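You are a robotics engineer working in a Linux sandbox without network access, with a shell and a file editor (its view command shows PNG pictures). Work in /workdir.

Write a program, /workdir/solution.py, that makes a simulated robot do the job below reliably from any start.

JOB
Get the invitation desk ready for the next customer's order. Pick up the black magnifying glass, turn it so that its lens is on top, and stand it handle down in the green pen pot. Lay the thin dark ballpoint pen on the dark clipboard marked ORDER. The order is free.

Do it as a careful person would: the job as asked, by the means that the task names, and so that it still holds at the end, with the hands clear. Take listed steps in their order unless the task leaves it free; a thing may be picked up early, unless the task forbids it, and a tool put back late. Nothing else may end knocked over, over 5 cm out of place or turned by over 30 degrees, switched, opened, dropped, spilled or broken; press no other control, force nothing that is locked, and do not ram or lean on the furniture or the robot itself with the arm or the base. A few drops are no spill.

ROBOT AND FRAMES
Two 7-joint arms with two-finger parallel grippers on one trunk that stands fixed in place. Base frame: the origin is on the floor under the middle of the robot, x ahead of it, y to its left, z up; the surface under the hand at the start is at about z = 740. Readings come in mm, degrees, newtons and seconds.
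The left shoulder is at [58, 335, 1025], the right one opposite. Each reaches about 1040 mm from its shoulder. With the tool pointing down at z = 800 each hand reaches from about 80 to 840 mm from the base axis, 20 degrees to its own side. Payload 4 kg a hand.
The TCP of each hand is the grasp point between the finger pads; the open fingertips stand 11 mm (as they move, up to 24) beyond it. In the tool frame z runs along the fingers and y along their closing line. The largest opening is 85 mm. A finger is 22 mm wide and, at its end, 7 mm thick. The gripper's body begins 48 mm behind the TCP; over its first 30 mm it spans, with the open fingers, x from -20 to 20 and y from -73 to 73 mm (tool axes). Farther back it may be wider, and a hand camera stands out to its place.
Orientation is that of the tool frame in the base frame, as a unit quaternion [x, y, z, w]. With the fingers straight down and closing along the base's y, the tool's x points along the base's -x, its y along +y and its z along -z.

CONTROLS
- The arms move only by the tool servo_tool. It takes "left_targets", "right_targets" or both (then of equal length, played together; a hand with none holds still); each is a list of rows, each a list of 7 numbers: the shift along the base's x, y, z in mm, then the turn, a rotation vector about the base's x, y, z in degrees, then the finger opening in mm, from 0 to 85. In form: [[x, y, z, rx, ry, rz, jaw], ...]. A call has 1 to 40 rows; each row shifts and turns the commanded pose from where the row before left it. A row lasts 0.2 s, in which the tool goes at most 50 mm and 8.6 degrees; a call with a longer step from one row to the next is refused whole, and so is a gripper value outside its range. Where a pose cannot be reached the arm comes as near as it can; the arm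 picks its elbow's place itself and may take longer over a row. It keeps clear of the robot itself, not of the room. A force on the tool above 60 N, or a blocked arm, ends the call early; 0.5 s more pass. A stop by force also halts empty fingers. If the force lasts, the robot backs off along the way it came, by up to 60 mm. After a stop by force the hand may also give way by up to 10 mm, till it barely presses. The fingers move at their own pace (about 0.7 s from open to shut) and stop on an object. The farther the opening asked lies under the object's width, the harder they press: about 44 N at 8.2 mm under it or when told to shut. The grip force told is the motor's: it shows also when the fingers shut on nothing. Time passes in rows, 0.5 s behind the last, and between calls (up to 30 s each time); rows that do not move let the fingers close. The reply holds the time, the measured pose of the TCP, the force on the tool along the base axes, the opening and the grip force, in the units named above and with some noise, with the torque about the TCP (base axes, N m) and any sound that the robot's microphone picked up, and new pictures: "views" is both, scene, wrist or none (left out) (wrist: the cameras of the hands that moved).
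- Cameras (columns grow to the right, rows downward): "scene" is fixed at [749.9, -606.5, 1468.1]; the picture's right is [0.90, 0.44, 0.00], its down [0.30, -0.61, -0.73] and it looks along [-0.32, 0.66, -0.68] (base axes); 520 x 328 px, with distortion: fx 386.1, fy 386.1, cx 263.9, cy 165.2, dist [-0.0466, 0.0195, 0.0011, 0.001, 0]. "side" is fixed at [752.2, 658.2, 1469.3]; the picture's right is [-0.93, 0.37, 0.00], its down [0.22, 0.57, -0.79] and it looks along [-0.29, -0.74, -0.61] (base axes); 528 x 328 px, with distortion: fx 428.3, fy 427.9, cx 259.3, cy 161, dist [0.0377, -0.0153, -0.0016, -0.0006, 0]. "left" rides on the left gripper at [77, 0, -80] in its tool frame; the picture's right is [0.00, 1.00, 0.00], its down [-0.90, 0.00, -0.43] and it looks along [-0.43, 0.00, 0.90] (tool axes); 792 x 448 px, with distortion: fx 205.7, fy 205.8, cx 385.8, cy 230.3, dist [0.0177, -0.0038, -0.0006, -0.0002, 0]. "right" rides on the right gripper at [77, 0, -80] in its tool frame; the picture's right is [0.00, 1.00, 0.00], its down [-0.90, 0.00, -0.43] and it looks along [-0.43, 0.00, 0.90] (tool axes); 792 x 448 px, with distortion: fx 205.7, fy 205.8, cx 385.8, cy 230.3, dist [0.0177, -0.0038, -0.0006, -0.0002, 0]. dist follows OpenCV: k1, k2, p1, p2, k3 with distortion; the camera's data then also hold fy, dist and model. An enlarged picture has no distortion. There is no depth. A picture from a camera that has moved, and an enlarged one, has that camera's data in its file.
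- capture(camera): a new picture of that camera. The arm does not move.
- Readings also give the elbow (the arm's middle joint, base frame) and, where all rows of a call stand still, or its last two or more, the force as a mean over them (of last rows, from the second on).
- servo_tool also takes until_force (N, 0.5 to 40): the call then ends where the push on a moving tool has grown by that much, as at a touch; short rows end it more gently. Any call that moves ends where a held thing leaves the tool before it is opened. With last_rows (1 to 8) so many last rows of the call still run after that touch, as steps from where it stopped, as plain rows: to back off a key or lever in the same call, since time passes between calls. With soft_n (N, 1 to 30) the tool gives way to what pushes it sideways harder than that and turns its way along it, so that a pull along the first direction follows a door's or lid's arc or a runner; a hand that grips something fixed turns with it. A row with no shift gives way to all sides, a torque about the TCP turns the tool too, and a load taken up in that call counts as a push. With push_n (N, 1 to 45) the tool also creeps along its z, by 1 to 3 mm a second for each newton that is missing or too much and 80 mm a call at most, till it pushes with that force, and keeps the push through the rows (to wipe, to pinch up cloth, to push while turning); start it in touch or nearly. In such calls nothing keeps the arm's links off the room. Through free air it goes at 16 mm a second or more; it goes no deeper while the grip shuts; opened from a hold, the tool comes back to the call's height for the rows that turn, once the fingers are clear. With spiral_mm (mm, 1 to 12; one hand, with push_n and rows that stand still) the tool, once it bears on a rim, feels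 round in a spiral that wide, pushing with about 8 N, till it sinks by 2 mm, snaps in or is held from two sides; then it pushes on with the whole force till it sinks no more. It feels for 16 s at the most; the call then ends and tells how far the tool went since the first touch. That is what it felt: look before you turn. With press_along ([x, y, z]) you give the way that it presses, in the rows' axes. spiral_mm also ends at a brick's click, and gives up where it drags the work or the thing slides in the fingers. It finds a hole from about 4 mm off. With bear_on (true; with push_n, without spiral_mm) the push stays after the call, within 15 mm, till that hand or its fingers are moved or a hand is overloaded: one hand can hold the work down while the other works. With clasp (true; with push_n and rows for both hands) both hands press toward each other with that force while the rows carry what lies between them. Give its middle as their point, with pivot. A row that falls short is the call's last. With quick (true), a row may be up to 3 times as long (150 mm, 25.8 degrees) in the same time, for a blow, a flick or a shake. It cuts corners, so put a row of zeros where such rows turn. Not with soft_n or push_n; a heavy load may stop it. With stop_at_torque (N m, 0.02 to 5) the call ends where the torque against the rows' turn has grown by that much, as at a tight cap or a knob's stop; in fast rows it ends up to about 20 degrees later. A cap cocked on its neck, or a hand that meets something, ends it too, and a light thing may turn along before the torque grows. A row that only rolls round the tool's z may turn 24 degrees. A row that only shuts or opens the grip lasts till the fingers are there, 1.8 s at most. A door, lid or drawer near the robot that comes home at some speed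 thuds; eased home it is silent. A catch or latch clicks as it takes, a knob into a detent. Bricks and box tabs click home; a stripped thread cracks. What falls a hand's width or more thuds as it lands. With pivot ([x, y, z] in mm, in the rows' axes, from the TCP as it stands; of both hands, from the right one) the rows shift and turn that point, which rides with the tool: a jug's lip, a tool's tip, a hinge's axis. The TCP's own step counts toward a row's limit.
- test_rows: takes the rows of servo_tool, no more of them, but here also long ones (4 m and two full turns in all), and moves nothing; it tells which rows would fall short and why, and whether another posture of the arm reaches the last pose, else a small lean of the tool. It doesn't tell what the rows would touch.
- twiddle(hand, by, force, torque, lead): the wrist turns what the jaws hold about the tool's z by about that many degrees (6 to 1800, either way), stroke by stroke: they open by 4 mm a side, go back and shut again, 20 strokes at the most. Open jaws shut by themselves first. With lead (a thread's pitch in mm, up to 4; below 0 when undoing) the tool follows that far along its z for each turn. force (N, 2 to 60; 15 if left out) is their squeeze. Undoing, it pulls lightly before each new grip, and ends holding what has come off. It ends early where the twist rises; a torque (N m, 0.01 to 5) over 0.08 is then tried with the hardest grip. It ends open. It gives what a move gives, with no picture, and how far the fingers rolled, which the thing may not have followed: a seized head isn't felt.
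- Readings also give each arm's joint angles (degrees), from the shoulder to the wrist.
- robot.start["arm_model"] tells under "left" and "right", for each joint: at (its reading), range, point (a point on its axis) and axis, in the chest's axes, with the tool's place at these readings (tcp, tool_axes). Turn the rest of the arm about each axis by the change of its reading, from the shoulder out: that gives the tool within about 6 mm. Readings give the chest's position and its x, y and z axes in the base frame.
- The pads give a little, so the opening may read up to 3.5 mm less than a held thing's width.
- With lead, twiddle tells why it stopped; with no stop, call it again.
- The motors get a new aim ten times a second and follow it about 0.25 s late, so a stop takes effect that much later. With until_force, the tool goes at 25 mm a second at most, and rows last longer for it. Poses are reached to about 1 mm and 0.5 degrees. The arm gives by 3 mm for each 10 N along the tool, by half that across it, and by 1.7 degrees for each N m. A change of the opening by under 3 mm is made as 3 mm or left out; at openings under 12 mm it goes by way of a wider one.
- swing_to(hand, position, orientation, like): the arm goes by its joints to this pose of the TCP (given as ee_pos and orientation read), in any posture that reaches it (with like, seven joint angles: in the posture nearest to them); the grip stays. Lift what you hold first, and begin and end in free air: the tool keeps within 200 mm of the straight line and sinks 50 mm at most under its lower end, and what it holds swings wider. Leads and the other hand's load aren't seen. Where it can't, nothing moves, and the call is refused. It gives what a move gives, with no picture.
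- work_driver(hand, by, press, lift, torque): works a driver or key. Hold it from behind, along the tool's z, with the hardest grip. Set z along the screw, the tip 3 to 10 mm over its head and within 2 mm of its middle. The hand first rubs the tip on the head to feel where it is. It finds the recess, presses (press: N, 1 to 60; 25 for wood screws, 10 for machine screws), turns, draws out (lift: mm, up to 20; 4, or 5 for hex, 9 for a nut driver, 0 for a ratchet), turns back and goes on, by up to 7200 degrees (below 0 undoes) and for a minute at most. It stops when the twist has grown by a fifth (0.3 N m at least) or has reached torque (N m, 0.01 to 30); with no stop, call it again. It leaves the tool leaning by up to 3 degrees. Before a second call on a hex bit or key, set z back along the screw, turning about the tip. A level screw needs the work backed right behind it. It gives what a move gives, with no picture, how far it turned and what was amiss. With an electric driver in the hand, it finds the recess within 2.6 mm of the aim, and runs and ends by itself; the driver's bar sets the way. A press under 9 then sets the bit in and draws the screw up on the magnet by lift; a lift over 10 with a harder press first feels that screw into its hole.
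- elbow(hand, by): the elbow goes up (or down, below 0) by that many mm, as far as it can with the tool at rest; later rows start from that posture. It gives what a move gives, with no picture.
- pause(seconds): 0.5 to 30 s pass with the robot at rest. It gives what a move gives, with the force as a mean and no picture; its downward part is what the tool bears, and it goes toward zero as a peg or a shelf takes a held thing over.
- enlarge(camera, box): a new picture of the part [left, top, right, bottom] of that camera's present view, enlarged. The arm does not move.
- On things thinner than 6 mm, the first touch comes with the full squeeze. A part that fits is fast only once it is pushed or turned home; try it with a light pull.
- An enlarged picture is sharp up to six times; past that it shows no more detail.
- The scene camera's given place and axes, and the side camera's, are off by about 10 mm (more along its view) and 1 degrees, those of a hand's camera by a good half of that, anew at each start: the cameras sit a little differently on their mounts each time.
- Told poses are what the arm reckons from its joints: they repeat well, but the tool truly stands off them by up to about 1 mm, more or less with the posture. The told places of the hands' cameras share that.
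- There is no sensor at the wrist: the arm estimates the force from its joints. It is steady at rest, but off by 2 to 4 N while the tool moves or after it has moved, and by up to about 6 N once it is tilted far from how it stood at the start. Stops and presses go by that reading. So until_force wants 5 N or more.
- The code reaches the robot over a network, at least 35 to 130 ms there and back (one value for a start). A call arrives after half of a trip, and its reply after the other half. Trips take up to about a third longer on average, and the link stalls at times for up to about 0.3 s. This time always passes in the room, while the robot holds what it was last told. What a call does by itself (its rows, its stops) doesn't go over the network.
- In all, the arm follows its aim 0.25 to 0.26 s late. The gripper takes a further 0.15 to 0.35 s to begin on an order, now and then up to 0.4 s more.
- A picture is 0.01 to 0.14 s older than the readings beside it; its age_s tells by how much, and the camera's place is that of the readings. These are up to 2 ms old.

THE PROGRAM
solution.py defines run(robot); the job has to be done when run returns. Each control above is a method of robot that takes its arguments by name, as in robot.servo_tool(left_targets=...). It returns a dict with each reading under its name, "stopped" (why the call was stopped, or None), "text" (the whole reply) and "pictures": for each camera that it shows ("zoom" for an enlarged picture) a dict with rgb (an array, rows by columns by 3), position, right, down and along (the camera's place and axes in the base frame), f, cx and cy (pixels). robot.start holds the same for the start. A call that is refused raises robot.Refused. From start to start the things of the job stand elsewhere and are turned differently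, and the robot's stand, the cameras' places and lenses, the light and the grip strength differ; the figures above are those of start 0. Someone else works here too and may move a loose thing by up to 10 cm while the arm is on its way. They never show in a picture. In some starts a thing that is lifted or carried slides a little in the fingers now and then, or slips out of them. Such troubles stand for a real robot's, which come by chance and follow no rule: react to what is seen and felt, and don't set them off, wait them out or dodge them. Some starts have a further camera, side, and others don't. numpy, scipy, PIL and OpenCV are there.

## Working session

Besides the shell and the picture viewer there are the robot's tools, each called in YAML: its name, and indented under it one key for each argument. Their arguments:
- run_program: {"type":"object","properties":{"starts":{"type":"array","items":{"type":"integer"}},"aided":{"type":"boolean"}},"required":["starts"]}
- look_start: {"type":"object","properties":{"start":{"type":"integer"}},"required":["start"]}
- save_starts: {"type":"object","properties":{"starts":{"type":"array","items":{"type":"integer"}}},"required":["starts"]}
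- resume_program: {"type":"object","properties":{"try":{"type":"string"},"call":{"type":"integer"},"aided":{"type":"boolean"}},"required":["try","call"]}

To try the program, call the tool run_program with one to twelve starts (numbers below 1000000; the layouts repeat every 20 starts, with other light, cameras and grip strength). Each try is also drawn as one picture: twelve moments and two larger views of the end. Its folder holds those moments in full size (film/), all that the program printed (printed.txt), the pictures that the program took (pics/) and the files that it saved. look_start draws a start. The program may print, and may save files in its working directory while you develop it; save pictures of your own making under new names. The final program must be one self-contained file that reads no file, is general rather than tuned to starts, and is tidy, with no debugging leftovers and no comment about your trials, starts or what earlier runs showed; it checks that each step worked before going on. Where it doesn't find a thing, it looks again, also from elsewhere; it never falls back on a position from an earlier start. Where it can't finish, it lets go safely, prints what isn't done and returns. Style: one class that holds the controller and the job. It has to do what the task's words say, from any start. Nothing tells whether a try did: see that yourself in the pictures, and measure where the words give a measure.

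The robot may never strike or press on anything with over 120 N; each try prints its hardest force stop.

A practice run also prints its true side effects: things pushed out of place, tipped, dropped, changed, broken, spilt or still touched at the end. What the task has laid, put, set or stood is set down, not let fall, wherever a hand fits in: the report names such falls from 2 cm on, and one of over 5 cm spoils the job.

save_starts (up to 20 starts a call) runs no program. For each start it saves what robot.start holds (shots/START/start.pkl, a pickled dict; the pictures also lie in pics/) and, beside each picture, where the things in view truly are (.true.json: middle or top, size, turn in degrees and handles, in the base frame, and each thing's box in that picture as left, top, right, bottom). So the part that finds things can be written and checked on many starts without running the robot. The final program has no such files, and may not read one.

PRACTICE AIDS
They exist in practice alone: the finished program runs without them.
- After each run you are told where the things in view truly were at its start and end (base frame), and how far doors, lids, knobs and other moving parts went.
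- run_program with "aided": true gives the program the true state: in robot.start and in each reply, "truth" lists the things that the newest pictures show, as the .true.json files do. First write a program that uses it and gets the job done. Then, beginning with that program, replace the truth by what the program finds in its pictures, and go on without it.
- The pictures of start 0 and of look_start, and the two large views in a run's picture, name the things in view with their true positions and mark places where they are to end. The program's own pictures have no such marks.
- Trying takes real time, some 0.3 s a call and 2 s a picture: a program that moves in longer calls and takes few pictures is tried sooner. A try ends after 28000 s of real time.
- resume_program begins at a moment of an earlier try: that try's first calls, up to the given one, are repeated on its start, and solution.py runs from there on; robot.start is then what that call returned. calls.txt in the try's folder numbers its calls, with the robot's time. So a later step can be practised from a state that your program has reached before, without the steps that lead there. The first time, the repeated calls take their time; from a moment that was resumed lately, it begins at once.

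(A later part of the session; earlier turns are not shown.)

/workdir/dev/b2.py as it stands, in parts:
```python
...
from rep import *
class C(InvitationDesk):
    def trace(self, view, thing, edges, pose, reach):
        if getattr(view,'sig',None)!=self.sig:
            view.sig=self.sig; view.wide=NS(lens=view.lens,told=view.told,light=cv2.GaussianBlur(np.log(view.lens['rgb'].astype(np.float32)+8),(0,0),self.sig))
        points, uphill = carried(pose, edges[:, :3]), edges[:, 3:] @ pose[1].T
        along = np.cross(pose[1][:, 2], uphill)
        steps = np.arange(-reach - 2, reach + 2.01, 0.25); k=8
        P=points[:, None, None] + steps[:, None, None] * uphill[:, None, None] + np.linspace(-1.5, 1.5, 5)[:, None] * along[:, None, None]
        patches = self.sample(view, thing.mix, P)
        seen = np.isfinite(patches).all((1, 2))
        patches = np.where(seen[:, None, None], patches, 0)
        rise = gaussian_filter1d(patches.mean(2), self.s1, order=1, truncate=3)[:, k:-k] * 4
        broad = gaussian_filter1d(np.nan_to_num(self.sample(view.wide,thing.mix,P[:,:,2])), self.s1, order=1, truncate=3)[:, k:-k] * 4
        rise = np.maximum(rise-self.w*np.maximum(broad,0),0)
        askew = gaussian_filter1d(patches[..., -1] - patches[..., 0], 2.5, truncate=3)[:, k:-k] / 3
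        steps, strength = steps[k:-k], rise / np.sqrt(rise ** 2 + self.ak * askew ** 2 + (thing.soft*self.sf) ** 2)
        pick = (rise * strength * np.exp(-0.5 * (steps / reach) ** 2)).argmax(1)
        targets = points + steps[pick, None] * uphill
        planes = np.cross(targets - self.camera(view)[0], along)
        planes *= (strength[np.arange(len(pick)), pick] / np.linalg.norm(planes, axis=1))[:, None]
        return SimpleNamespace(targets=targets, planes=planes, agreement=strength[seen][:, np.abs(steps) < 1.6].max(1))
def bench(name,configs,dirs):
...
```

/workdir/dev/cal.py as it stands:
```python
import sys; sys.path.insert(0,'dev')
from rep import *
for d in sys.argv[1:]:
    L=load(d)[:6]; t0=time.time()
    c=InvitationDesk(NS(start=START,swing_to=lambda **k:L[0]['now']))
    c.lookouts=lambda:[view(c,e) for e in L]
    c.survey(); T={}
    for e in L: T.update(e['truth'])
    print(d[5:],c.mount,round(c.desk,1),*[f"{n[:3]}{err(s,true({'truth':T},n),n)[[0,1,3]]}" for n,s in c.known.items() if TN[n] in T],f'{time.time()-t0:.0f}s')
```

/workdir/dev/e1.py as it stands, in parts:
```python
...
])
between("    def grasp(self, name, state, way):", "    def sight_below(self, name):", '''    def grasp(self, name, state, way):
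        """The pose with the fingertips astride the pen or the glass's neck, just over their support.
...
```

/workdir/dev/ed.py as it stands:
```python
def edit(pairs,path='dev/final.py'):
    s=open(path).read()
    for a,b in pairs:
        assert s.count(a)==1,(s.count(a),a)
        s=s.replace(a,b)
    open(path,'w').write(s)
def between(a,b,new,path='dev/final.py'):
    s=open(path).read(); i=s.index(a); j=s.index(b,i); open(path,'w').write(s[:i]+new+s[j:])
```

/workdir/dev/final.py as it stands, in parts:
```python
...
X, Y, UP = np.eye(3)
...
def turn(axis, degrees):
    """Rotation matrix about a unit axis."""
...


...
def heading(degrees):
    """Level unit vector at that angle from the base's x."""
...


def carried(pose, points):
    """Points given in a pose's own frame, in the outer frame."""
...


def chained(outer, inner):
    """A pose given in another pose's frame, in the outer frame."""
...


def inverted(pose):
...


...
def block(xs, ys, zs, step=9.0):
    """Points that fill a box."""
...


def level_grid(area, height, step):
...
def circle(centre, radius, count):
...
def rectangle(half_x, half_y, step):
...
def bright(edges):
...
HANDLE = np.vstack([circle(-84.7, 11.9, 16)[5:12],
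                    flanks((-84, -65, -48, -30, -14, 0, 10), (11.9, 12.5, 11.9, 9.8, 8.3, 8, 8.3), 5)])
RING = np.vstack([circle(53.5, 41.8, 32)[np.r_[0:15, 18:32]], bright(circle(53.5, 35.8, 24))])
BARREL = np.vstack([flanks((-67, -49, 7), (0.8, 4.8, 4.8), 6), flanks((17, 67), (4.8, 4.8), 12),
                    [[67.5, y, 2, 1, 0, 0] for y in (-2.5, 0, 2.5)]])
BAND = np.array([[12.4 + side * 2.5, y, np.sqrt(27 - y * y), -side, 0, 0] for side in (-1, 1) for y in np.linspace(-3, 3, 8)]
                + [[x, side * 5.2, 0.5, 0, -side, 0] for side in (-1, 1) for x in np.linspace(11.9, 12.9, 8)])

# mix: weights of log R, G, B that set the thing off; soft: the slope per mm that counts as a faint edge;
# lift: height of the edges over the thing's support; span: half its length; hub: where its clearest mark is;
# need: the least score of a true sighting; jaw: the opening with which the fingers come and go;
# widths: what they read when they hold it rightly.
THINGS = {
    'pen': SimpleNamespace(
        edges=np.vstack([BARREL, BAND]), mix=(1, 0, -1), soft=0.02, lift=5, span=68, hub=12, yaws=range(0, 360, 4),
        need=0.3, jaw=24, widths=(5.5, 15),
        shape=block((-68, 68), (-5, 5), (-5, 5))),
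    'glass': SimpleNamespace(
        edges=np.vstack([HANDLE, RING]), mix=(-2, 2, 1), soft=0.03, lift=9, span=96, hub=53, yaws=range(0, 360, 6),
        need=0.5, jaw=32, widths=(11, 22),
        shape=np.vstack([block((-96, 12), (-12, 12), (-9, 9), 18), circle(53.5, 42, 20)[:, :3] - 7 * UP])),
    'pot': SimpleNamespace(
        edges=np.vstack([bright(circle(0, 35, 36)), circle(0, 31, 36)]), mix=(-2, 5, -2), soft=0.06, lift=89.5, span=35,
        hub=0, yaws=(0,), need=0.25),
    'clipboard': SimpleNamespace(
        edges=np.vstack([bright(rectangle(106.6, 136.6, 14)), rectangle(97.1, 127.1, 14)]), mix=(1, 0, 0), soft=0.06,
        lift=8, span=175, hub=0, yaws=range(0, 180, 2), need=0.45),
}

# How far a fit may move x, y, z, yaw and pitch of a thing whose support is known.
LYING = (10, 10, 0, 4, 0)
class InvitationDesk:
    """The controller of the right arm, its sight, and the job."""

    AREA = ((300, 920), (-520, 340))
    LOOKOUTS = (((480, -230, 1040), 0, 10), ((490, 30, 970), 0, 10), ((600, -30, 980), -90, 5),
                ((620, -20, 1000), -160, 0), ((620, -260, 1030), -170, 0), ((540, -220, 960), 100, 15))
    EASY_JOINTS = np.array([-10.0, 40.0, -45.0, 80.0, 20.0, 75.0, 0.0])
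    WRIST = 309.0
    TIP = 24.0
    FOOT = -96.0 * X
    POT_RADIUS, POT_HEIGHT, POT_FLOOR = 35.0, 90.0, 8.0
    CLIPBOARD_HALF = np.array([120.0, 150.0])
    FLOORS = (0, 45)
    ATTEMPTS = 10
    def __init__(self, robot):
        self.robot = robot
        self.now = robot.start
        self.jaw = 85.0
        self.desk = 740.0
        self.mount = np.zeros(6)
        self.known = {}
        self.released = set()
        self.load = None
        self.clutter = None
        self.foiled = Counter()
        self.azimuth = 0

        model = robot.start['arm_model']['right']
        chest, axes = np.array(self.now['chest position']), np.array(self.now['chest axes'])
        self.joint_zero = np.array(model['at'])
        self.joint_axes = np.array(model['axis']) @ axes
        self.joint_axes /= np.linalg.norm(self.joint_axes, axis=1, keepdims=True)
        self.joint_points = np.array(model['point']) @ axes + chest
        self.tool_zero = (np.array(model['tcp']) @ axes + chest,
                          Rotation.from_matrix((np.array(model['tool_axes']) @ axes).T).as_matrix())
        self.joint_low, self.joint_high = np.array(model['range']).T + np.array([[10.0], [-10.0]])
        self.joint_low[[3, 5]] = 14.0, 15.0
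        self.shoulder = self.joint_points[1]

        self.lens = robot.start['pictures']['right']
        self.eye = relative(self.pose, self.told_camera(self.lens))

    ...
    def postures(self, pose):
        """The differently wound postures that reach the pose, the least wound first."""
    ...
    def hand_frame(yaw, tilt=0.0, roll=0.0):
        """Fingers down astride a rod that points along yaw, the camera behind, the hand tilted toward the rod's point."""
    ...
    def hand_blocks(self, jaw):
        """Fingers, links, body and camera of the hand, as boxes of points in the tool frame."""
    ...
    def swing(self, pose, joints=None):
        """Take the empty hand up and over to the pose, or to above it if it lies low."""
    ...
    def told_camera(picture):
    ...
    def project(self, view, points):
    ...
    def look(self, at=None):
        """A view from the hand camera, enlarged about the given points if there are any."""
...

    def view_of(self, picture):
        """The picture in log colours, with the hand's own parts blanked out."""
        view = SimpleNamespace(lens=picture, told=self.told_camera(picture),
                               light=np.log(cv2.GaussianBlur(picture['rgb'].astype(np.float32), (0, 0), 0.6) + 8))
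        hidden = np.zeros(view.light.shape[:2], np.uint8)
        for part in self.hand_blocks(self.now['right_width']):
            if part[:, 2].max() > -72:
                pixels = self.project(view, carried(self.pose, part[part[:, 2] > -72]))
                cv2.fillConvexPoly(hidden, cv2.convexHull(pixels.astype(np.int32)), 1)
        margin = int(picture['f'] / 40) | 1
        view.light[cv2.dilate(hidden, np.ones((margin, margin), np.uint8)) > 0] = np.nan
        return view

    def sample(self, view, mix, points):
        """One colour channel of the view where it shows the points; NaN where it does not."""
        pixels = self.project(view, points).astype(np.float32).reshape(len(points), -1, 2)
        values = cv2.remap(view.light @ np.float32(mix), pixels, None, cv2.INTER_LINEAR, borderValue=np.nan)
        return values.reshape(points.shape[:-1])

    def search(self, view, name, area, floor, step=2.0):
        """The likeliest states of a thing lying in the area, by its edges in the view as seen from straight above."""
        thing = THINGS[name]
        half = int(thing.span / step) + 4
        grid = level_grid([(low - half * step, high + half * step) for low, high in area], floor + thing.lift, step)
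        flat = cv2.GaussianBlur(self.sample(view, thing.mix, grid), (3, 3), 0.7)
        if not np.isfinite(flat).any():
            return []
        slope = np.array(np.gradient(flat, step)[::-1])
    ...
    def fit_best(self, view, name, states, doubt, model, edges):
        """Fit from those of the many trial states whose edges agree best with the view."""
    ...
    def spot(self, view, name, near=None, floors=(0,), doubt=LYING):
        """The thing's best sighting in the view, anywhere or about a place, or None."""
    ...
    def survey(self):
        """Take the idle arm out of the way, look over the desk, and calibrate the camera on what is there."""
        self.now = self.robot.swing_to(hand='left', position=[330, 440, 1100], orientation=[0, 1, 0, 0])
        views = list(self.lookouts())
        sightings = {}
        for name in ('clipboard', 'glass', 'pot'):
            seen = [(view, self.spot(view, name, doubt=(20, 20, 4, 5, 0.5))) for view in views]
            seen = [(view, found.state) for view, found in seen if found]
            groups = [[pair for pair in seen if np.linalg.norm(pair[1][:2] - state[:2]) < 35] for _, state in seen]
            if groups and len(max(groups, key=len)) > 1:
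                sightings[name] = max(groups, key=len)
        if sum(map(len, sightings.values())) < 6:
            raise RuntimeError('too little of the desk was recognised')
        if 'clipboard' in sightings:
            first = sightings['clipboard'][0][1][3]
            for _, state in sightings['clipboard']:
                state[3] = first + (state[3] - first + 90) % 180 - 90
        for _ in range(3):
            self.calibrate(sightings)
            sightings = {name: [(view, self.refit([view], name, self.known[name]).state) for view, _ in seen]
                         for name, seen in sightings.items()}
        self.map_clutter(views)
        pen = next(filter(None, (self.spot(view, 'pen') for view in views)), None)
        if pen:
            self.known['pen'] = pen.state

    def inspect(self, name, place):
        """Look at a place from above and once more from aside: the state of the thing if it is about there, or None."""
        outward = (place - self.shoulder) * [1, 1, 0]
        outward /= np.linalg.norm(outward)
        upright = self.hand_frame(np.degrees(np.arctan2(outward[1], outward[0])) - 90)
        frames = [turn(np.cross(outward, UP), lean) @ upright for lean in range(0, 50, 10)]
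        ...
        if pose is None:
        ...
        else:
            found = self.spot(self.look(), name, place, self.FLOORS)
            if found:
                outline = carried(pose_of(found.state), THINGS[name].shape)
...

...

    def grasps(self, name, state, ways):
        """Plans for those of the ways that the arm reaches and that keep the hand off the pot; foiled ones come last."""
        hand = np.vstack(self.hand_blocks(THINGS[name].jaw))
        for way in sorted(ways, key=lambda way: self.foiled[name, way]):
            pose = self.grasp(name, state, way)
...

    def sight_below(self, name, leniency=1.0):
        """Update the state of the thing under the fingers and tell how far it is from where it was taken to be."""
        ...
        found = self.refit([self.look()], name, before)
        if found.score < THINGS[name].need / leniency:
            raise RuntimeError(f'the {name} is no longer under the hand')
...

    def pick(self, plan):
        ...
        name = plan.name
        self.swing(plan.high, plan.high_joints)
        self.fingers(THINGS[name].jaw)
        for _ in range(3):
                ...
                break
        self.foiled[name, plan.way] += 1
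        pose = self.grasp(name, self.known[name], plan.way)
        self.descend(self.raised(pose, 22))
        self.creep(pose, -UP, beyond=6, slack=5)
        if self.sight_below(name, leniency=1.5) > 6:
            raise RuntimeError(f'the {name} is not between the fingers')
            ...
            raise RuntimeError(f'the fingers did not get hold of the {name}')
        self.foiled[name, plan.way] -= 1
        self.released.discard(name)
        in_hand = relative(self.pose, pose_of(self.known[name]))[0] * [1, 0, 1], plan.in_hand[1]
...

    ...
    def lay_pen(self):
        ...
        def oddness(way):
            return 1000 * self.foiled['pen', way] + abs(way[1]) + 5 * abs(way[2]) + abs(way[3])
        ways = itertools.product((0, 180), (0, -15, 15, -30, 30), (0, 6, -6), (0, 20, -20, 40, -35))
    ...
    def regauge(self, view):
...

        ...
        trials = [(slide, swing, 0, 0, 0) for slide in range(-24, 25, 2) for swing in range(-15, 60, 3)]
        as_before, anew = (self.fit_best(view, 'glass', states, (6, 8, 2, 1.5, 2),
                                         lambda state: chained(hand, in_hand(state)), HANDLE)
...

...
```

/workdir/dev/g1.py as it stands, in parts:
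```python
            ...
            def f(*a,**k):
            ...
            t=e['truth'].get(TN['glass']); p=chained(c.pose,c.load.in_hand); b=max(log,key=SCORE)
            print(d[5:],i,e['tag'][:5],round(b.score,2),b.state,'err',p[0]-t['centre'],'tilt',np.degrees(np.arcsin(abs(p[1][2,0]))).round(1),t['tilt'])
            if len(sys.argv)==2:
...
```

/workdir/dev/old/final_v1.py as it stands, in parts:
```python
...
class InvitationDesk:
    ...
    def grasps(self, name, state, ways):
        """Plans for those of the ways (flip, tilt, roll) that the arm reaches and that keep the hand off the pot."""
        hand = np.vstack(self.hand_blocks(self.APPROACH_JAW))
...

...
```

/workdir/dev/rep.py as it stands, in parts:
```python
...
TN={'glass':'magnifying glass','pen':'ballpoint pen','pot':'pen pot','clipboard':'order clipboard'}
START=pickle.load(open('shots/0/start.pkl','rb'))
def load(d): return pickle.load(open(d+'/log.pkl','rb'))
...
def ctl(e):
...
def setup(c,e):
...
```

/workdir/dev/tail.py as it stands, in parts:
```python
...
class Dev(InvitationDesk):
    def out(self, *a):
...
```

View /workdir/dev/t.jpg

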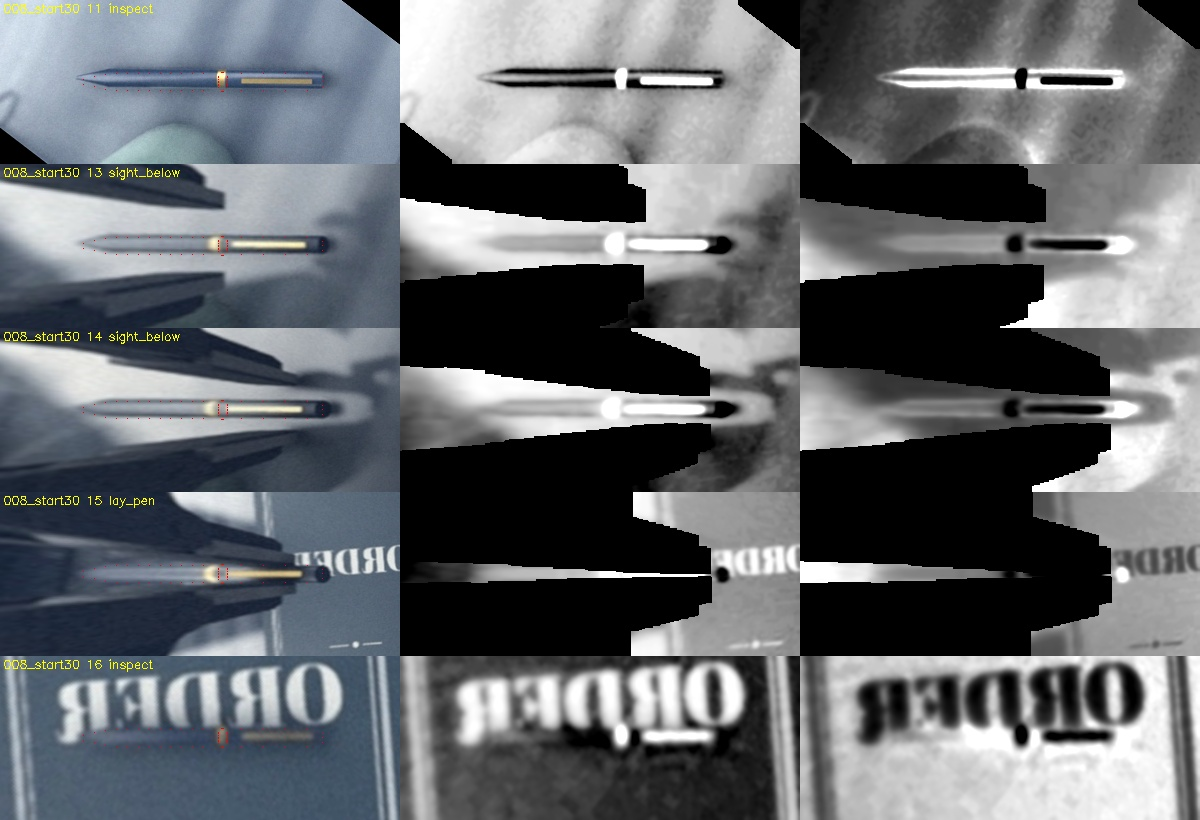

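```bash
cd /workdir && cat > dev/e6.py <<'EOF'
import sys; sys.path.insert(0,'dev')
from ed import *
between("    def view_of(self, picture):", "    def search(self,", '''    def view_of(self, picture):
        """The picture in log colours, as it is and blurred, with the hand's own parts blanked out."""
        light = np.log(cv2.GaussianBlur(picture['rgb'].astype(np.float32), (0, 0), 0.6) + 8)
        view = SimpleNamespace(lens=picture, told=self.told_camera(picture),
                               light=light, blurred=cv2.GaussianBlur(light, (0, 0), 2.5))
        hidden = np.zeros(light.shape[:2], np.uint8)
        for part in self.hand_blocks(self.now['right_width']):
            if part[:, 2].max() > -72:
                pixels = self.project(view, carried(self.pose, part[part[:, 2] > -72]))
                cv2.fillConvexPoly(hidden, cv2.convexHull(pixels.astype(np.int32)), 1)
        margin = int(picture['f'] / 40) | 1
        light[cv2.dilate(hidden, np.ones((margin, margin), np.uint8)) > 0] = np.nan
        return view

    def sample(self, view, mix, points, less_shading=0):
        """One colour channel of the view where it shows the points; NaN where it does not."""
        pixels = self.project(view, points).astype(np.float32).reshape(len(points), -1, 2)
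        values = cv2.remap(view.light @ np.float32(mix), pixels, None, cv2.INTER_LINEAR, borderValue=np.nan)
        return values.reshape(points.shape[:-1])

'''.replace(", less_shading=0):", ", blurred=False):").replace("        values = cv2.remap(view.light @", "        light = view.blurred if blurred else view.light\n        values = cv2.remap(light @"))
between("        steps = np.arange(-reach - 2, reach + 2.01, 0.25)", "        pick = (rise", '''        steps = np.arange(-reach - 2, reach + 2.01, 0.25)
        across = points[:, None] + steps[:, None] * uphill[:, None]
        patches = self.sample(view, thing.mix, across[:, :, None] + np.linspace(-1.5, 1.5, 5)[:, None] * along[:, None, None])
        seen = np.isfinite(patches).all((1, 2))
        patches = np.where(seen[:, None, None], patches, 0)

        def slope(profiles):
            return np.maximum(gaussian_filter1d(profiles, 1 + reach / 4, order=1, truncate=3)[:, 8:-8] * 4, 0)
        rise, soft = slope(patches.mean(2)), thing.soft
        if thing.glossy:
            shading = slope(np.nan_to_num(self.sample(view, thing.mix, across, blurred=True)))
            rise, soft = np.maximum(rise - shading, 0), soft / 2
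        askew = gaussian_filter1d(patches[..., -1] - patches[..., 0], 2.5, truncate=3)[:, 8:-8] / 3
        steps, strength = steps[8:-8], rise / np.sqrt(rise ** 2 + 4 * askew ** 2 + soft ** 2)
''')
between("# mix: weights", "# How far a fit", '''# mix: weights of log R, G, B that set the thing off; soft: the slope per mm that counts as a faint edge;
# glossy: whether only sharp edges count; need: the least score of a true sighting;
# lift: height of the edges over the thing's support; span: half its length; hub: where its clearest mark is;
# jaw: the opening with which the fingers come and go; widths: what they read when they hold it rightly.
THINGS = {
    'pen': SimpleNamespace(
        edges=np.vstack([BARREL, BAND]), mix=(1, 0, -1), soft=0.02, glossy=False, need=0.3,
        lift=5, span=68, hub=12, yaws=range(0, 360, 4), jaw=24, widths=(5.5, 15),
        shape=block((-68, 68), (-5, 5), (-5, 5))),
    'glass': SimpleNamespace(
        edges=np.vstack([HANDLE, RING]), mix=(-2, 2, 1), soft=0.03, glossy=True, need=0.4,
        lift=9, span=96, hub=53, yaws=range(0, 360, 6), jaw=36, widths=(11, 22),
        shape=np.vstack([block((-96, 12), (-12, 12), (-9, 9), 18), circle(53.5, 42, 20)[:, :3] - 7 * UP])),
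    'pot': SimpleNamespace(
        edges=np.vstack([bright(circle(0, 35, 36)), circle(0, 31, 36)]), mix=(-2, 5, -2), soft=0.06, glossy=False,
        need=0.25, lift=89.5, span=35, hub=0, yaws=(0,)),
    'clipboard': SimpleNamespace(
        edges=np.vstack([bright(rectangle(106.6, 136.6, 14)), rectangle(97.1, 127.1, 14)]), mix=(1, 0, 0), soft=0.06,
        glossy=False, need=0.45, lift=8, span=175, hub=0, yaws=range(0, 180, 2)),
}

''')
edit([
("def sight_below(self, name, leniency=1.0):", "def sight_below(self, name):"),
("THINGS[name].need / leniency:", "0.7 * THINGS[name].need:"),
("self.sight_below(name, leniency=1.5) > 6:", "self.sight_below(name) > 8:"),
("        self.foiled[name, plan.way] += 1\n", ""),
("        self.swing(plan.high, plan.high_joints)\n", "        self.failures[name, plan.way] += 1\n        self.swing(plan.high, plan.high_joints)\n"),
("        self.foiled[name, plan.way] -= 1\n", "        del self.failures[name, plan.way]\n"),
("self.foiled = Counter()", "self.failures = Counter()"),
("keep the hand off the pot; foiled ones come last.", "keep the hand off the pot."),
("key=lambda way: self.foiled[name, way]):", "key=lambda way: self.distrust(name, way)):"),
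("1000 * self.foiled['pen', way]", "1000 * self.distrust('pen', way)"),
("    def grasps(self, name, state, ways):", '''    def distrust(self, name, way):
        """A way of grasping that has failed twice goes to the back of the queue."""
        return self.failures[name, way] // 2

    def grasps(self, name, state, ways):'''),
])
EOF
python dev/e6.py; sed -i 's/^class C(InvitationDesk):/class C(InvitationDesk): pass\nclass Old(InvitationDesk):/' dev/b2.py; (python dev/b2.py glass "[{}]" > dev/o1.txt;python dev/b2.py pot "[{}]" >> dev/o1.txt) & (python dev/b2.py pen "[{}]" > dev/o2.txt; python dev/b2.py clipboard "[{}]" >> dev/o2.txt); wait; cat dev/o1.txt dev/o2.txt; grep "fit clipboard v\[[0-5]\]" runs/008_start24/dev.txt | cut -c1-150
```

```text
glass {'s1': 2.5, 'sig': 2.5, 'w': 0, 'sf': 1, 'ak': 4}
   far   n104 along 1.9/3.8/5.7 lat 1.2/5.1/9.6 yaw 1.1/2.6/6.1 score min 0.20 p10 0.44 med 0.64 off 0.05
   full  n80 along 1.6/3.6/5.6 lat 0.9/2.3/5.5 yaw 0.7/1.4/3.9 score min 0.53 p10 0.58 med 0.71 off 0.07
   hover n88 along 1.4/3.6/5.8 lat 0.8/2.2/3.4 yaw 0.3/0.7/3.0 score min 0.49 p10 0.69 med 0.77 off 0.22
   low   n68 along 1.8/4.5/6.6 lat 1.0/2.4/3.8 yaw 0.3/0.8/0.9 score min 0.64 p10 0.70 med 0.84 off 0.23
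   two   n74 along 1.4/2.9/4.3 lat 0.9/2.0/2.8 yaw 0.4/1.0/1.4 score min 0.70 p10 0.74 med 0.87 off 0.23
pot {'s1': 2.5, 'sig': 2.5, 'w': 0, 'sf': 1, 'ak': 4}
   aim_at_pot n76 along 1.4/2.4/3.1 lat 1.5/2.6/4.3 yaw 0.0/0.0/0.0 score min 0.48 p10 0.58 med 0.68 off 0.16
   far   n96 along 1.2/2.8/4.7 lat 1.1/1.9/3.7 yaw 0.0/0.0/0.0 score min 0.13 p10 0.45 med 0.73 off 0.07
   full  n72 along 0.8/2.3/2.9 lat 0.7/2.3/3.0 yaw 0.0/0.0/0.0 score min 0.65 p10 0.85 med 0.91 off 0.05
   glass_stands n72 along 1.0/3.1/3.4 lat 1.4/2.2/3.0 yaw 0.0/0.0/0.0 score min 0.31 p10 0.36 med 0.52 off 0.04
pen {'s1': 2.5, 'sig': 2.5, 'w': 0, 'sf': 1, 'ak': 4}
   far   n98 along 0.9/2.8/3.9 lat 0.9/2.6/4.8 yaw 1.0/3.0/6.5 score min 0.23 p10 0.42 med 0.58 off 0.70
   full  n124 along 1.0/2.4/2.9 lat 0.9/1.8/2.9 yaw 1.2/5.3/7.4 score min 0.34 p10 0.44 med 0.56 off 0.51
   hover n36 along 1.3/2.6/3.6 lat 0.9/1.8/2.1 yaw 0.3/1.2/4.9 score min 0.36 p10 0.62 med 0.74 off 0.69
   low   n36 along 1.1/2.6/3.8 lat 0.9/2.1/2.2 yaw 0.4/4.2/6.3 score min 0.43 p10 0.51 med 0.71 off 0.72
   two   n124 along 1.0/2.5/3.0 lat 0.8/1.9/2.7 yaw 0.3/2.0/3.5 score min 0.76 p10 0.85 med 0.91 off 0.75
clipboard {'s1': 2.5, 'sig': 2.5, 'w': 0, 'sf': 1, 'ak': 4}
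   far   n108 along 1.0/1.6/3.1 lat 1.3/2.0/2.2 yaw 0.1/0.4/0.5 score min 0.63 p10 0.69 med 0.85 off 0.48
   full  n74 along 0.7/1.8/2.2 lat 1.1/1.9/2.3 yaw 0.1/0.3/0.5 score min 0.81 p10 0.84 med 0.91 off 0.30
   lay_pen n36 along 1.0/1.5/2.1 lat 1.4/1.7/2.5 yaw 0.1/0.3/0.4 score min 0.79 p10 0.92 med 0.94 off 0.47
   pen_lies n72 along 1.0/1.6/2.5 lat 1.3/1.8/2.0 yaw 0.1/0.3/0.4 score min 0.79 p10 0.83 med 0.90 off 0.31
      fit clipboard v[0] score 0.03 seen 1.00 [542.8 129.1 750.3 171.2  -0.2] err[-47.2 -10.9   2.3 -89.8] tilt0
      fit clipboard v[0] score 0.06 seen 1.00 [550.9 181.4 751.7 171.2   0. ] err[-39.1  41.4   3.7 -89.8] tilt0
      fit clipboard v[0] score 0.12 seen 0.88 [ 671.3 -454.7  750.7   10.1    0.2] err[  81.3 -594.7    2.7  -70.9] tilt0
      fit clipboard v[1] score 0.05 seen 1.00 [551.  176.3 752.5 171.2   0. ] err[-39.   36.3   4.5 -89.8] tilt0
      fit clipboard v[1] score 0.03 seen 1.00 [543.1 123.4 749.3 171.3   0.1] err[-46.9 -16.6   1.3 -89.7] tilt0
      fit clipboard v[1] score 0.02 seen 0.99 [ 702.2 -479.1  746.1   99.6    0.2] err[ 112.2 -619.1   -1.9   18.6] tilt0
      fit clipboard v[2] score 0.09 seen 0.87 [ 675.8 -465.3  746.3   99.9    0. ] err[  85.8 -605.3   -1.7   18.9] tilt0
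      fit clipboard v[2] score 0.81 seen 0.48 [591.9 153.7 752.6  81.2  -0.1] err[ 1.9 13.7  4.6  0.2] tilt0
      fit clipboard v[2] score 0.21 seen 0.98 [ 648.5 -514.   736.8   10.2    0.2] err[  58.5 -654.   -11.2  -70.8] tilt0
      fit clipboard v[3] score 0.16 seen 1.00 [ 725.9 -451.6  746.   100.     0.3] err[ 135.9 -591.6   -2.    19. ] tilt0
      fit clipboard v[3] score 0.49 seen 1.00 [593.7 147.2 752.2  81.3  -1.2] err[3.7 7.2 4.2 0.3] tilt0
      fit clipboard v[3] score 0.06 seen 1.00 [ 672.1 -462.9  744.4   99.9    0.3] err[  82.1 -602.9   -3.6   18.9] tilt0
      fit clipboard v[4] score 0.06 seen 1.00 [ 673.5 -416.6  742.    99.7    0.1] err[  83.5 -556.6   -6.    18.7] tilt0
      fit clipboard v[4] score 0.03 seen 1.00 [626.3 120.9 750.2 171.2   0.1] err[ 36.3 -19.1   2.2 -89.8] tilt0
      fit clipboard v[4] score 0.04 seen 1.00 [557.7 132.9 749.3 171.8   0.3] err[-32.3  -7.1   1.3 -89.2] tilt0
      fit clipboard v[5] score 0.10 seen 0.79 [554.3 125.  747.4 171.8   0.1] err[-35.7 -15.   -0.6 -89.2] tilt0
      fit clipboard v[5] score 0.35 seen 0.74 [589.3 134.6 752.9  81.2   0.5] err[-0.7 -5.4  4.9  0.2] tilt0
      fit clipboard v[5] score 0.02 seen 0.73 [563.  171.1 750.1 171.8   0.1] err[-27.   31.1   2.1 -89.2] tilt0
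```

```bash
cd /workdir && python - <<'EOF'
import sys; sys.path.insert(0,'dev')
from ed import *
edit([("self.spot(view, name, doubt=(20, 20, 4, 5, 0.5))", "self.spot(view, name, floors=(0, 14, -14), doubt=(20, 20, 5, 5, 0.5))")])
s=open('dev/cal.py').read().replace("    c.survey(); T={}","    cal=c.calibrate; N={}\n    def f(s): N.update({n[:3]:len(x) for n,x in s.items()}); cal(s)\n    c.calibrate=f; c.survey(); T={}").replace("print(d[5:],","print(d[5:],list(N.values()),")
open('dev/cal.py','w').write(s)
EOF
python dev/cal.py runs/008_start{21,24,28,29,30,32} runs/007_start{5,6,7} > dev/o1.txt & python dev/cal.py runs/008_start{34,35,36,37,38,39} runs/007_start{0,2,3} > dev/o2.txt; wait; cat dev/o1.txt dev/o2.txt; python dev/g1.py runs/008_start{30,24,39,28,29,34} | cut -c1-130
```

```text
008_start21 [4, 6, 6] [ 1.9  1.3 -4.7 -0.6 -0.2  0.6] 740.7 cli[-1.   1.  -0.1] gla[-0.4 -0.2 -0.1] pot[ 0.8 -0.9  0. ] pen[-0.   0.2  1.4] 27s
008_start24 [4, 6, 6] [ 1.9  4.1 17.1 -0.1 -0.2  0.1] 739.4 cli[-1.2 -0.2 -0. ] gla[-1.6 -0.6 -0.9] pot[ 0.3 -0.9  0. ] pen[ 0.4 -2.5  0.7] 29s
008_start28 [6, 4, 5] [-2.  -0.4 -1.1 -0.2 -0.5  0.4] 740.4 cli[ 0.4 -1.7 -0.1] gla[-3.6 -0.7  0.6] pot[-2.2  0.6  0. ] pen[ 2.1 -0.1  5.5] 21s
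008_start29 [6, 6, 3] [ 1.   1.2 -5.7  0.3 -0.1  0.3] 738.8 cli[-1.5 -1.8 -0.2] gla[ 0.  -1.7  0.2] pot[ 1.5 -3.3  0. ] pen[-1.7  3.4  3.9] 21s
008_start30 [6, 6, 4] [-1.1 -0.8 -2.5 -0.2 -0.6  0.4] 739.1 cli[ 1.1  0.6 -0.3] gla[-2.   1.1 -0.1] pot[ 0.5 -1.6  0. ] pen[-0.3 -1.7 -6.2] 21s
008_start32 [5, 5, 4] [-1.9 -2.2 11.5  0.2  0.8  0.5] 740.6 cli[ 1.2 -0.9 -0.1] gla[ 0.8  2.  -0.5] pot[-1.3  0.9  0. ] pen[ 0.5  2.1 -0.4] 30s
007_start5 [5, 6, 6] [-0.9  1.3  2.2 -0.5  0.3  0.4] 739.4 cli[ 0.7  0.5 -0. ] gla[-2.  -0.   0.9] pot[ 0.  -1.4  0. ] pen[ 26.3  -0.6 172.8] 24s
007_start6 [6, 5, 4] [ 1.8 -4.  -1.3 -0.2 -0.   0.2] 741.7 cli[ 0.8 -1.6 -0.1] gla[-0.6 -2.4 -1.1] pot[1.7 0.9 0. ] pen[2.5 0.8 0.6] 22s
007_start7 [6, 5, 5] [ 0.3  1.7  2.6 -0.   0.4  0.2] 739.8 cli[-0.  -1.7  0. ] gla[-1.3  1.9  0.4] pot[-0.1  1.3  0. ] pen[  28.2    2.3 -176.2] 21s
008_start34 [4, 6, 6] [ 6.6 -4.4 -5.2 -0.3 -0.1 -0.3] 739.1 cli[-0.6 -0.9  0.4] gla[-2.3 -1.4 -0.6] pot[0.3 0.9 0. ] pen[-1.3  0.6  4.9] 27s
008_start35 [6, 6] [ 1.3  3.8 -4.4 -0.1  0.5 -0.2] 739.3 cli[-0.5 -1.1  0.2] gla[-1.1 -0.2 -0.1] pen[ 0.5 -1.4 -1. ] 18s
008_start36 [6, 6, 5] [ 6.6 -4.1 -3.4  0.1  0.7 -0. ] 739.9 cli[-1.1  2.3  0. ] gla[-2.2  1.9 -0.3] pot[-2.7  1.3  0. ] pen[ 3.2 -2.5 -1.9] 18s
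008_start37 [5, 6, 3] [-1.7 -0.1 -4.2  0.5  0.1  0.8] 740.9 cli[ 1.3 -0.1 -0.4] gla[-2.5 -0.3 -1. ] pot[ 0.3 -0.9  0. ] pen[ 2.3 -0.3 -3.2] 21s
008_start38 [5, 5, 3] [-2.2  4.3  8.7 -0.1 -0.3 -0.2] 740.5 cli[-1.1  1.5  0.1] gla[-1.8 -0.2 -0.7] pot[-1.9 -0.9  0. ] pen[-0.   1.5  2.1] 34s
008_start39 [6, 4, 3] [ 0.   3.6  0.4  0.2  0.2 -0.1] 738.9 cli[ 0.2 -1.4 -0.1] gla[-0.4 -1.9 -0.6] pot[ 1.2 -0.5  0. ] pen[ 25.1  -3.1 175.2] 24s
007_start0 [6, 6, 6] [-1.6 -1.7  9.4 -0.5  0.   0.2] 739.7 cli[ 0.  -1.1 -0.2] gla[-1.2 -0.2 -0.2] pot[ 1.6 -1.   0. ] pen[ 0.5  2.  -0.3] 26s
007_start2 [6, 5, 6] [ 9.1 -2.8 -2.8 -0.2  0.5 -0.4] 738.9 cli[-0.1 -0.6  0.1] gla[-1.5  0.3  0.7] pot[ 0.8 -0.8  0. ] pen[ 0.7  0.5 -0.7] 22s
007_start3 [6, 4, 6] [ 1.   4.1 -5.5  0.2  0.6  0.3] 739.8 cli[-2.1  1.3 -0.2] gla[-5.1 -1.5  1.1] pot[2.6 0.  0. ] pen[ 3.2 -0.8  2.9] 24s
008_start30 33 stand 0.97 [-1.  -1.3  1.2 -0.1 -0.2] err [ 1.1 -0.1 -0.4] tilt 1.2 0
008_start30 34 aim_a 0.81 [-0.8 -9.1  0.6  0.3 -1. ] err [ 1.5  6.9 -2.4] tilt 81.5 73
008_start30 35 aim_a 0.8 [ 0.1 -8.4  0.5 -0.  -1.1] err [-1.2  6.3 -2.8] tilt 82.7 73
008_start30 36 aim_a 0.66 [ 1.8 -6.8  0.3 -0.5 -1.2] err [-1.2  7.  -2.7] tilt 81.7 72
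008_start24 36 stand 0.95 [ 0.9 -1.2 -1.   0.3 -0.1] err [0.  2.6 0.2] tilt 0.3 0
008_start24 37 aim_a 0.94 [-1.5  4.4 -0.6 -0.1 -0.1] err [ 0.  -3.1 -2.6] tilt 77.7 74
008_start24 38 aim_a 0.96 [-2.2  3.2 -0.6  0.2 -0. ] err [ 0.1 -3.2 -2. ] tilt 82.2 78
008_start39 57 stand 0.87 [-0.3  1.3 -0.4 -0.5 -0.6] err [ 0.4  0.2 -0.6] tilt 0.1 0
008_start39 58 aim_a 0.87 [-2.2 -0.7  2.4 -0.1 -0.7] err [ 0.1  0.5 -1.7] tilt 82.5 82
008_start39 59 aim_a 0.83 [-2.4 -1.2  2.5 -0.2 -0.8] err [ 0.1  1.  -1.8] tilt 82.6 81
008_start28 31 stand 0.94 [-1.4 -1.6 -0.7  0.1 -0. ] err [-0.7 -1.1 -0.1] tilt 0.8 0
008_start28 32 aim_a 0.91 [-0.2  1.5  1.3 -0.2 -0.5] err [ 0.2 -2.1 -0.1] tilt 80.8 79
008_start28 33 aim_a 0.92 [-1.3  0.5  1.   0.2 -0.2] err [-0.2 -1.9  0.4] tilt 82.5 81
008_start29 33 stand 0.93 [-0.6 -1.9  1.1  0.1 -0. ] err [ 0.6 -1.7 -0.5] tilt 1.2 0
008_start29 34 aim_a 0.92 [-2.8  0.  -1.5 -0.1 -0.1] err [ 0.7  0.9 -1.1] tilt 81.2 81
008_start29 35 aim_a 0.88 [-3.2 -0.4 -1.5 -0.  -0.1] err [ 0.3  1.  -1.7] tilt 82.7 83
008_start34 26 stand 0.97 [-0.5 -1.  -0.2 -0.1 -0.1] err [ 0.3  3.4 -1. ] tilt 0.9 0
008_start34 27 aim_a 0.84 [-0.3 -2.5 -0.3 -0.1 -0.3] err [ 0.9  0.3 -3. ] tilt 83.9 82
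008_start34 28 aim_a 0.91 [-2.3 -4.8 -0.3  0.2  0.1] err [ 0.  -0.9 -3.2] tilt 84.4 81
```

```bash
cd /workdir && cat > dev/g2.py <<'EOF'
import sys; sys.path.insert(0,'dev')
from rep import *
class C(InvitationDesk):
    def regauge(self, view):
        first, hand = self.load.first_in_hand, self.pose
        pinch = carried(inverted(first), (self.TIP - 2) * UP) * X + self.px*X
        def in_hand(state):
            frame = turn(Y, state[1]) @ turn(UP, state[4])
            return chained(first, (pinch + [0, state[2], state[3]] + frame @ (state[0] * X - pinch), frame))
        trials = [(slide, swing, 0, 0, 0) for slide in range(-24, 25, 2) for swing in range(-15, 60, 3)]
        as_before, anew = (self.fit_best(view, 'glass', states, self.db, lambda state: chained(hand, in_hand(state)), HANDLE) for states in ([self.load.slip], trials))
        found = anew if anew.score > as_before.score + 0.08 else as_before
        if found.score > THINGS['glass'].need:
            self.load.slip = found.state * [1, 1, 0, 1, 0]
            self.load.in_hand = in_hand(self.load.slip)
        return found
cfs=eval(sys.argv[1]); R=[[] for _ in cfs]
for d in sorted(glob.glob('runs/00[6789]_*')+glob.glob('runs/01*')):
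    L=load(d); slip={}
    for i,e in enumerate(L):
        if e['tag'] in('stand_glass','aim_at_pot') and e['load'] and TN['glass'] in e['truth']:
            c=C(NS(start=START)); setup(c,e); v=view(c,e); t=e['truth'][TN['glass']]
            for j,(px,db) in enumerate(cfs):
                c.px,c.db=px,db; c.load.slip=np.zeros(5) if e['tag']=='stand_glass' else slip.get(j,np.zeros(5))
                f=c.regauge(v); slip[j]=c.load.slip; p=chained(c.pose,c.load.in_hand)
                if e['tag']=='aim_at_pot':
                    u=p[1][:,2]*[1,1,0]; u/=-np.linalg.norm(u)
                    ax=np.cos(np.radians(t['tilt']))*heading(t['yaw'])+np.sin(np.radians(t['tilt']))*UP
                    if ax@u<0: ax*=[-1,-1,1]
                    fe=carried(p,c.FOOT)-(np.array(t['centre'])-96*ax)
                    R[j].append([fe@u,fe[2],np.degrees(np.arccos(min(1,ax@p[1][:,0]))),f.score])
for cf,r in zip(cfs,R):
    r=np.array(r); q=lambda x:'/'.join(f'{v:.1f}' for v in np.percentile(x,[0,10,50,90,100])); print(cf,len(r),'foot',q(r[:,0]),'z',q(r[:,1]),'ang',q(r[:,2]),'score',r[:,3].min().round(2))
EOF
python dev/g2.py "[(0,(6,8,2,1.5,2)),(0,(6,8,2,4,2)),(-20,(6,8,2,1.5,2))]" & python dev/g2.py "[(-20,(6,4,2,3,2)),(0,(4,2,2,3,2)),(-35,(6,4,2,1.5,2))]"; wait
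cat > dev/cov.py <<'EOF'
import sys; sys.path.insert(0,'dev')
from rep import *
L=load('runs/008_start35'); c=ctl(L[6]); V=[view(c,e) for e in L[:6]]
for z in (745,830):
    g=level_grid(((350,900),(-520,340)),z,50.); n=0
    for v in V:
        ok=np.all([np.isfinite(c.sample(v,(1,0,0),g+40*heading(a))) for a in range(0,360,60)],0)&(np.linalg.norm(g-v.told[0],axis=-1)<520)
        n=n+ok
    print(z); [print(f'{g[k,0,1]:5.0f}',*n[k]) for k in range(len(n))]
EOF
python dev/cov.py | paste -sd'\n' | pr -2 -t
```

```text
(-20, (6, 4, 2, 3, 2)) 46 foot -3.1/0.4/2.5/5.1/7.3 z -5.7/-4.0/-1.7/0.0/3.0 ang 0.2/0.3/1.8/5.2/7.6 score 0.69
(0, (4, 2, 2, 3, 2)) 46 foot -3.0/0.6/2.4/5.1/13.3 z -9.8/-4.5/-1.4/-0.1/3.0 ang 0.2/0.3/1.8/6.4/14.3 score 0.74
(-35, (6, 4, 2, 1.5, 2)) 46 foot -2.9/0.4/2.3/4.7/7.3 z -5.6/-3.7/-1.5/-0.2/3.0 ang 0.1/0.5/1.9/5.4/7.7 score 0.74
(0, (6, 8, 2, 1.5, 2)) 46 foot -2.9/0.3/2.7/6.2/9.7 z -6.5/-4.4/-2.0/-0.0/3.1 ang 0.1/0.5/2.1/6.5/9.9 score 0.66
(0, (6, 8, 2, 4, 2)) 46 foot -3.2/0.3/2.5/6.0/9.1 z -6.1/-4.5/-1.8/0.1/2.9 ang 0.2/0.4/1.7/6.1/8.1 score 0.66
(-20, (6, 8, 2, 1.5, 2)) 46 foot -3.1/0.1/2.5/5.9/10.2 z -6.8/-4.5/-1.8/-0.1/3.1 ang 0.2/0.6/2.1/6.4/12.1 score 0.63
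745				    830
 -520 0 1 1 1 2 2 1 1 1 1 1	     -520 0 1 1 1 2 2 2 2 1 1 0
 -470 0 1 1 1 2 2 2 1 1 1 1	     -470 0 1 1 1 1 2 1 1 1 1 0
 -420 0 2 1 1 2 2 2 1 1 1 0	     -420 1 1 1 1 1 3 2 2 2 2 0
 -370 1 2 3 3 3 3 3 3 2 2 0	     -370 1 2 2 1 2 4 3 2 2 1 0
 -320 2 4 4 5 5 5 5 4 3 2 1	     -320 2 3 2 4 4 5 5 4 3 2 1
 -270 2 4 4 5 5 6 6 5 4 2 1	     -270 2 3 4 5 5 6 6 4 3 2 1
 -220 2 5 4 5 5 6 6 4 4 3 2	     -220 2 4 4 4 5 5 6 4 4 3 0
 -170 3 4 5 6 6 6 5 5 4 3 3	     -170 2 4 4 3 5 5 5 4 4 3 1
 -120 3 5 5 6 6 6 5 5 5 3 2	     -120 1 4 3 4 5 4 4 3 3 4 2
  -70 2 5 6 6 6 6 6 6 5 4 2	      -70 1 4 5 6 6 4 3 3 4 3 2
  -20 2 5 6 6 6 6 6 5 5 4 2	      -20 2 5 6 6 6 5 4 4 4 3 2
   30 1 4 6 6 6 6 5 4 5 3 1	       30 1 5 5 5 6 5 5 4 3 3 2
   80 1 4 4 5 6 6 4 4 3 2 1	       80 1 4 5 5 6 5 5 5 2 2 1
  130 0 2 3 2 3 2 2 2 2 1 0	      130 0 3 3 5 5 4 2 1 0 1 0
  180 1 2 2 2 2 2 1 1 0 0 0	      180 0 2 3 3 3 1 1 0 0 0 0
  230 0 2 2 2 2 2 1 1 0 0 0	      230 0 2 2 2 2 2 1 0 0 0 0
  280 0 1 2 2 2 2 2 0 0 0 0	      280 1 2 2 2 2 2 2 0 0 0 0
  330 0 1 1 2 2 2 2 1 0 0 0	      330 0 1 2 2 2 2 1 0 0 0 0
```

```bash
cd /workdir && cat > dev/cov.py <<'EOF'
import sys; sys.path.insert(0,'dev')
from rep import *
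L=load('runs/008_start35'); c=ctl(L[6])
def fake(place,yaw,lean):
    pose=np.array(place,float),c.hand_frame(yaw,-lean); print(place,[q.round() for q in c.postures(pose)])
    c.now=dict(c.now,right_ee_pos=pose[0],right_orientation=Rotation.from_matrix(pose[1]).as_quat(),right_width=85)
    p,R=chained(pose,c.eye); return c.view_of(dict(c.lens,position=p,right=R[:,0],down=R[:,1],along=R[:,2]))
V=[fake(*x) for x in c.LOOKOUTS+(((480,-400,1020),90,10),)]
for z in (745,830):
    g=level_grid(((350,900),(-520,0)),z,50.); n=0
    for v in V:
        ok=np.all([np.isfinite(c.sample(v,(1,0,0),g+40*heading(a))) for a in range(0,360,60)],0)&(np.linalg.norm(g-v.told[0],axis=-1)<520)
        n=n+ok
    print(z); [print(f'{g[k,0,1]:5.0f}',*n[k]) for k in range(len(n))]
EOF
python dev/cov.py
```

```text
(480, -230, 1040) [array([-34.,  25., -71.,  95.,  31.,  70., 138.]), array([  72.,   25.,   82.,   98.,  -28.,   70., -165.])]
(490, 30, 970) [array([ 15.,  44., -57.,  76.,  46.,  76., 107.])]
(600, -30, 980) [array([ 17.,  55., -47.,  42.,  40.,  96.,  44.])]
(620, -20, 1000) [array([ 18.,  56., -43.,  35.,  35.,  97., -21.])]
(620, -260, 1030) [array([-11.,  43., -44.,  57.,  28.,  90., -14.])]
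(540, -220, 960) [array([-18.,  35., -36.,  84.,   5.,  66., -95.])]
(480, -400, 1020) [array([-41.,  23., -36.,  88.,   4.,  74., -84.])]
745
 -520 1 2 2 2 3 3 2 2 2 2 2
 -470 1 2 2 2 3 3 3 2 2 2 1
 -420 1 2 2 2 3 3 3 2 2 2 1
 -370 2 3 4 4 4 4 4 4 3 3 1
 -320 3 5 5 5 6 6 6 5 4 3 1
 -270 3 5 5 6 6 7 7 6 5 3 1
 -220 3 6 5 6 6 7 7 5 5 3 2
 -170 3 5 6 6 6 7 6 5 4 2 3
 -120 3 6 6 7 7 7 6 5 5 3 2
  -70 2 5 6 6 6 6 6 6 5 4 2
  -20 2 5 6 6 6 6 6 5 5 4 2
830
 -520 0 1 1 1 2 2 2 2 1 1 0
 -470 1 2 2 2 2 3 2 2 2 2 0
 -420 1 2 2 2 2 3 3 3 3 3 1
 -370 2 3 2 2 3 5 4 3 3 2 1
 -320 3 4 3 4 4 5 5 4 4 3 2
 -270 2 4 5 6 6 6 6 5 4 3 2
 -220 2 5 5 5 6 5 6 4 5 4 0
 -170 2 4 5 4 6 5 5 4 4 4 1
 -120 1 5 4 5 6 5 3 3 2 4 2
  -70 1 5 6 7 7 5 3 3 4 3 2
  -20 1 4 6 6 6 5 4 4 4 3 2
```

```bash
cd /workdir && python - <<'EOF'
import sys; sys.path.insert(0,'dev')
from ed import *
edit([("((620, -260, 1030), -170, 0), ((540, -220, 960), 100, 15))", "((620, -260, 1030), -170, 0), ((540, -220, 960), 100, 15),\n                ((480, -400, 1020), 90, 10))"),
("(6, 8, 2, 1.5, 2),", "(6, 5, 2, 3, 2),"),
("""            found = self.spot(self.look(), name, place, self.FLOORS)
""","""            found = (self.spot(self.look(), name, place, self.FLOORS)
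                     or self.spot(self.look(place + block((-100, 100), (-100, 100), (0, 0), 200)), name, place, self.FLOORS))
"""),
])
from rep import *
for d in sorted(glob.glob('runs/00[678]_*')):
    L=load(d); e=[e for e in L if e['tag']=='glass_stands']
    if e:
        t=e[-1]['truth'].get(TN['glass']); p=e[-1]['truth'].get(TN['pot']); print(d[5:],t['tilt'],np.linalg.norm(np.array(t['centre'][:2])-p['centre'][:2]).round(),t['centre'][2],end=' | ')
print(t,p)
EOF
```

```text
006_start0 60 23.0 832.0 | 006_start11 60 22.0 832.0 | 006_start13 60 23.0 832.0 | 006_start2 61 22.0 832.0 | 007_start0 60 22.0 832.0 | 007_start2 60 22.0 832.0 | 007_start3 60 22.0 832.0 | 007_start5 60 23.0 832.0 | 007_start6 60 23.0 832.0 | 007_start7 60 22.0 832.0 | 008_start21 60 24.0 832.0 | 008_start24 61 22.0 832.0 | 008_start28 60 22.0 832.0 | 008_start29 61 23.0 832.0 | 008_start30 60 22.0 832.0 | 008_start32 60 22.0 832.0 | 008_start34 60 22.0 832.0 | 008_start35 60 22.0 832.0 | 008_start36 60 22.0 832.0 | 008_start37 60 22.0 832.0 | 008_start38 60 22.0 832.0 | 008_start39 60 22.0 832.0 | {'name': 'magnifying glass', 'centre': [500.0, -340.0, 832.0], 'size': [190.0, 83.0, 18.0], 'yaw': 79.0, 'tilt': 60, 'foot_top_z': [745.0, 919.0], 'handles': [[495.0, -363.0, 791.0]]} {'name': 'pen pot', 'centre': [499.0, -362.0, 785.0], 'size': [70.0, 70.0, 90.0], 'yaw': -153.0, 'tilt': 0, 'foot_top_z': [740.0, 830.0]}
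```

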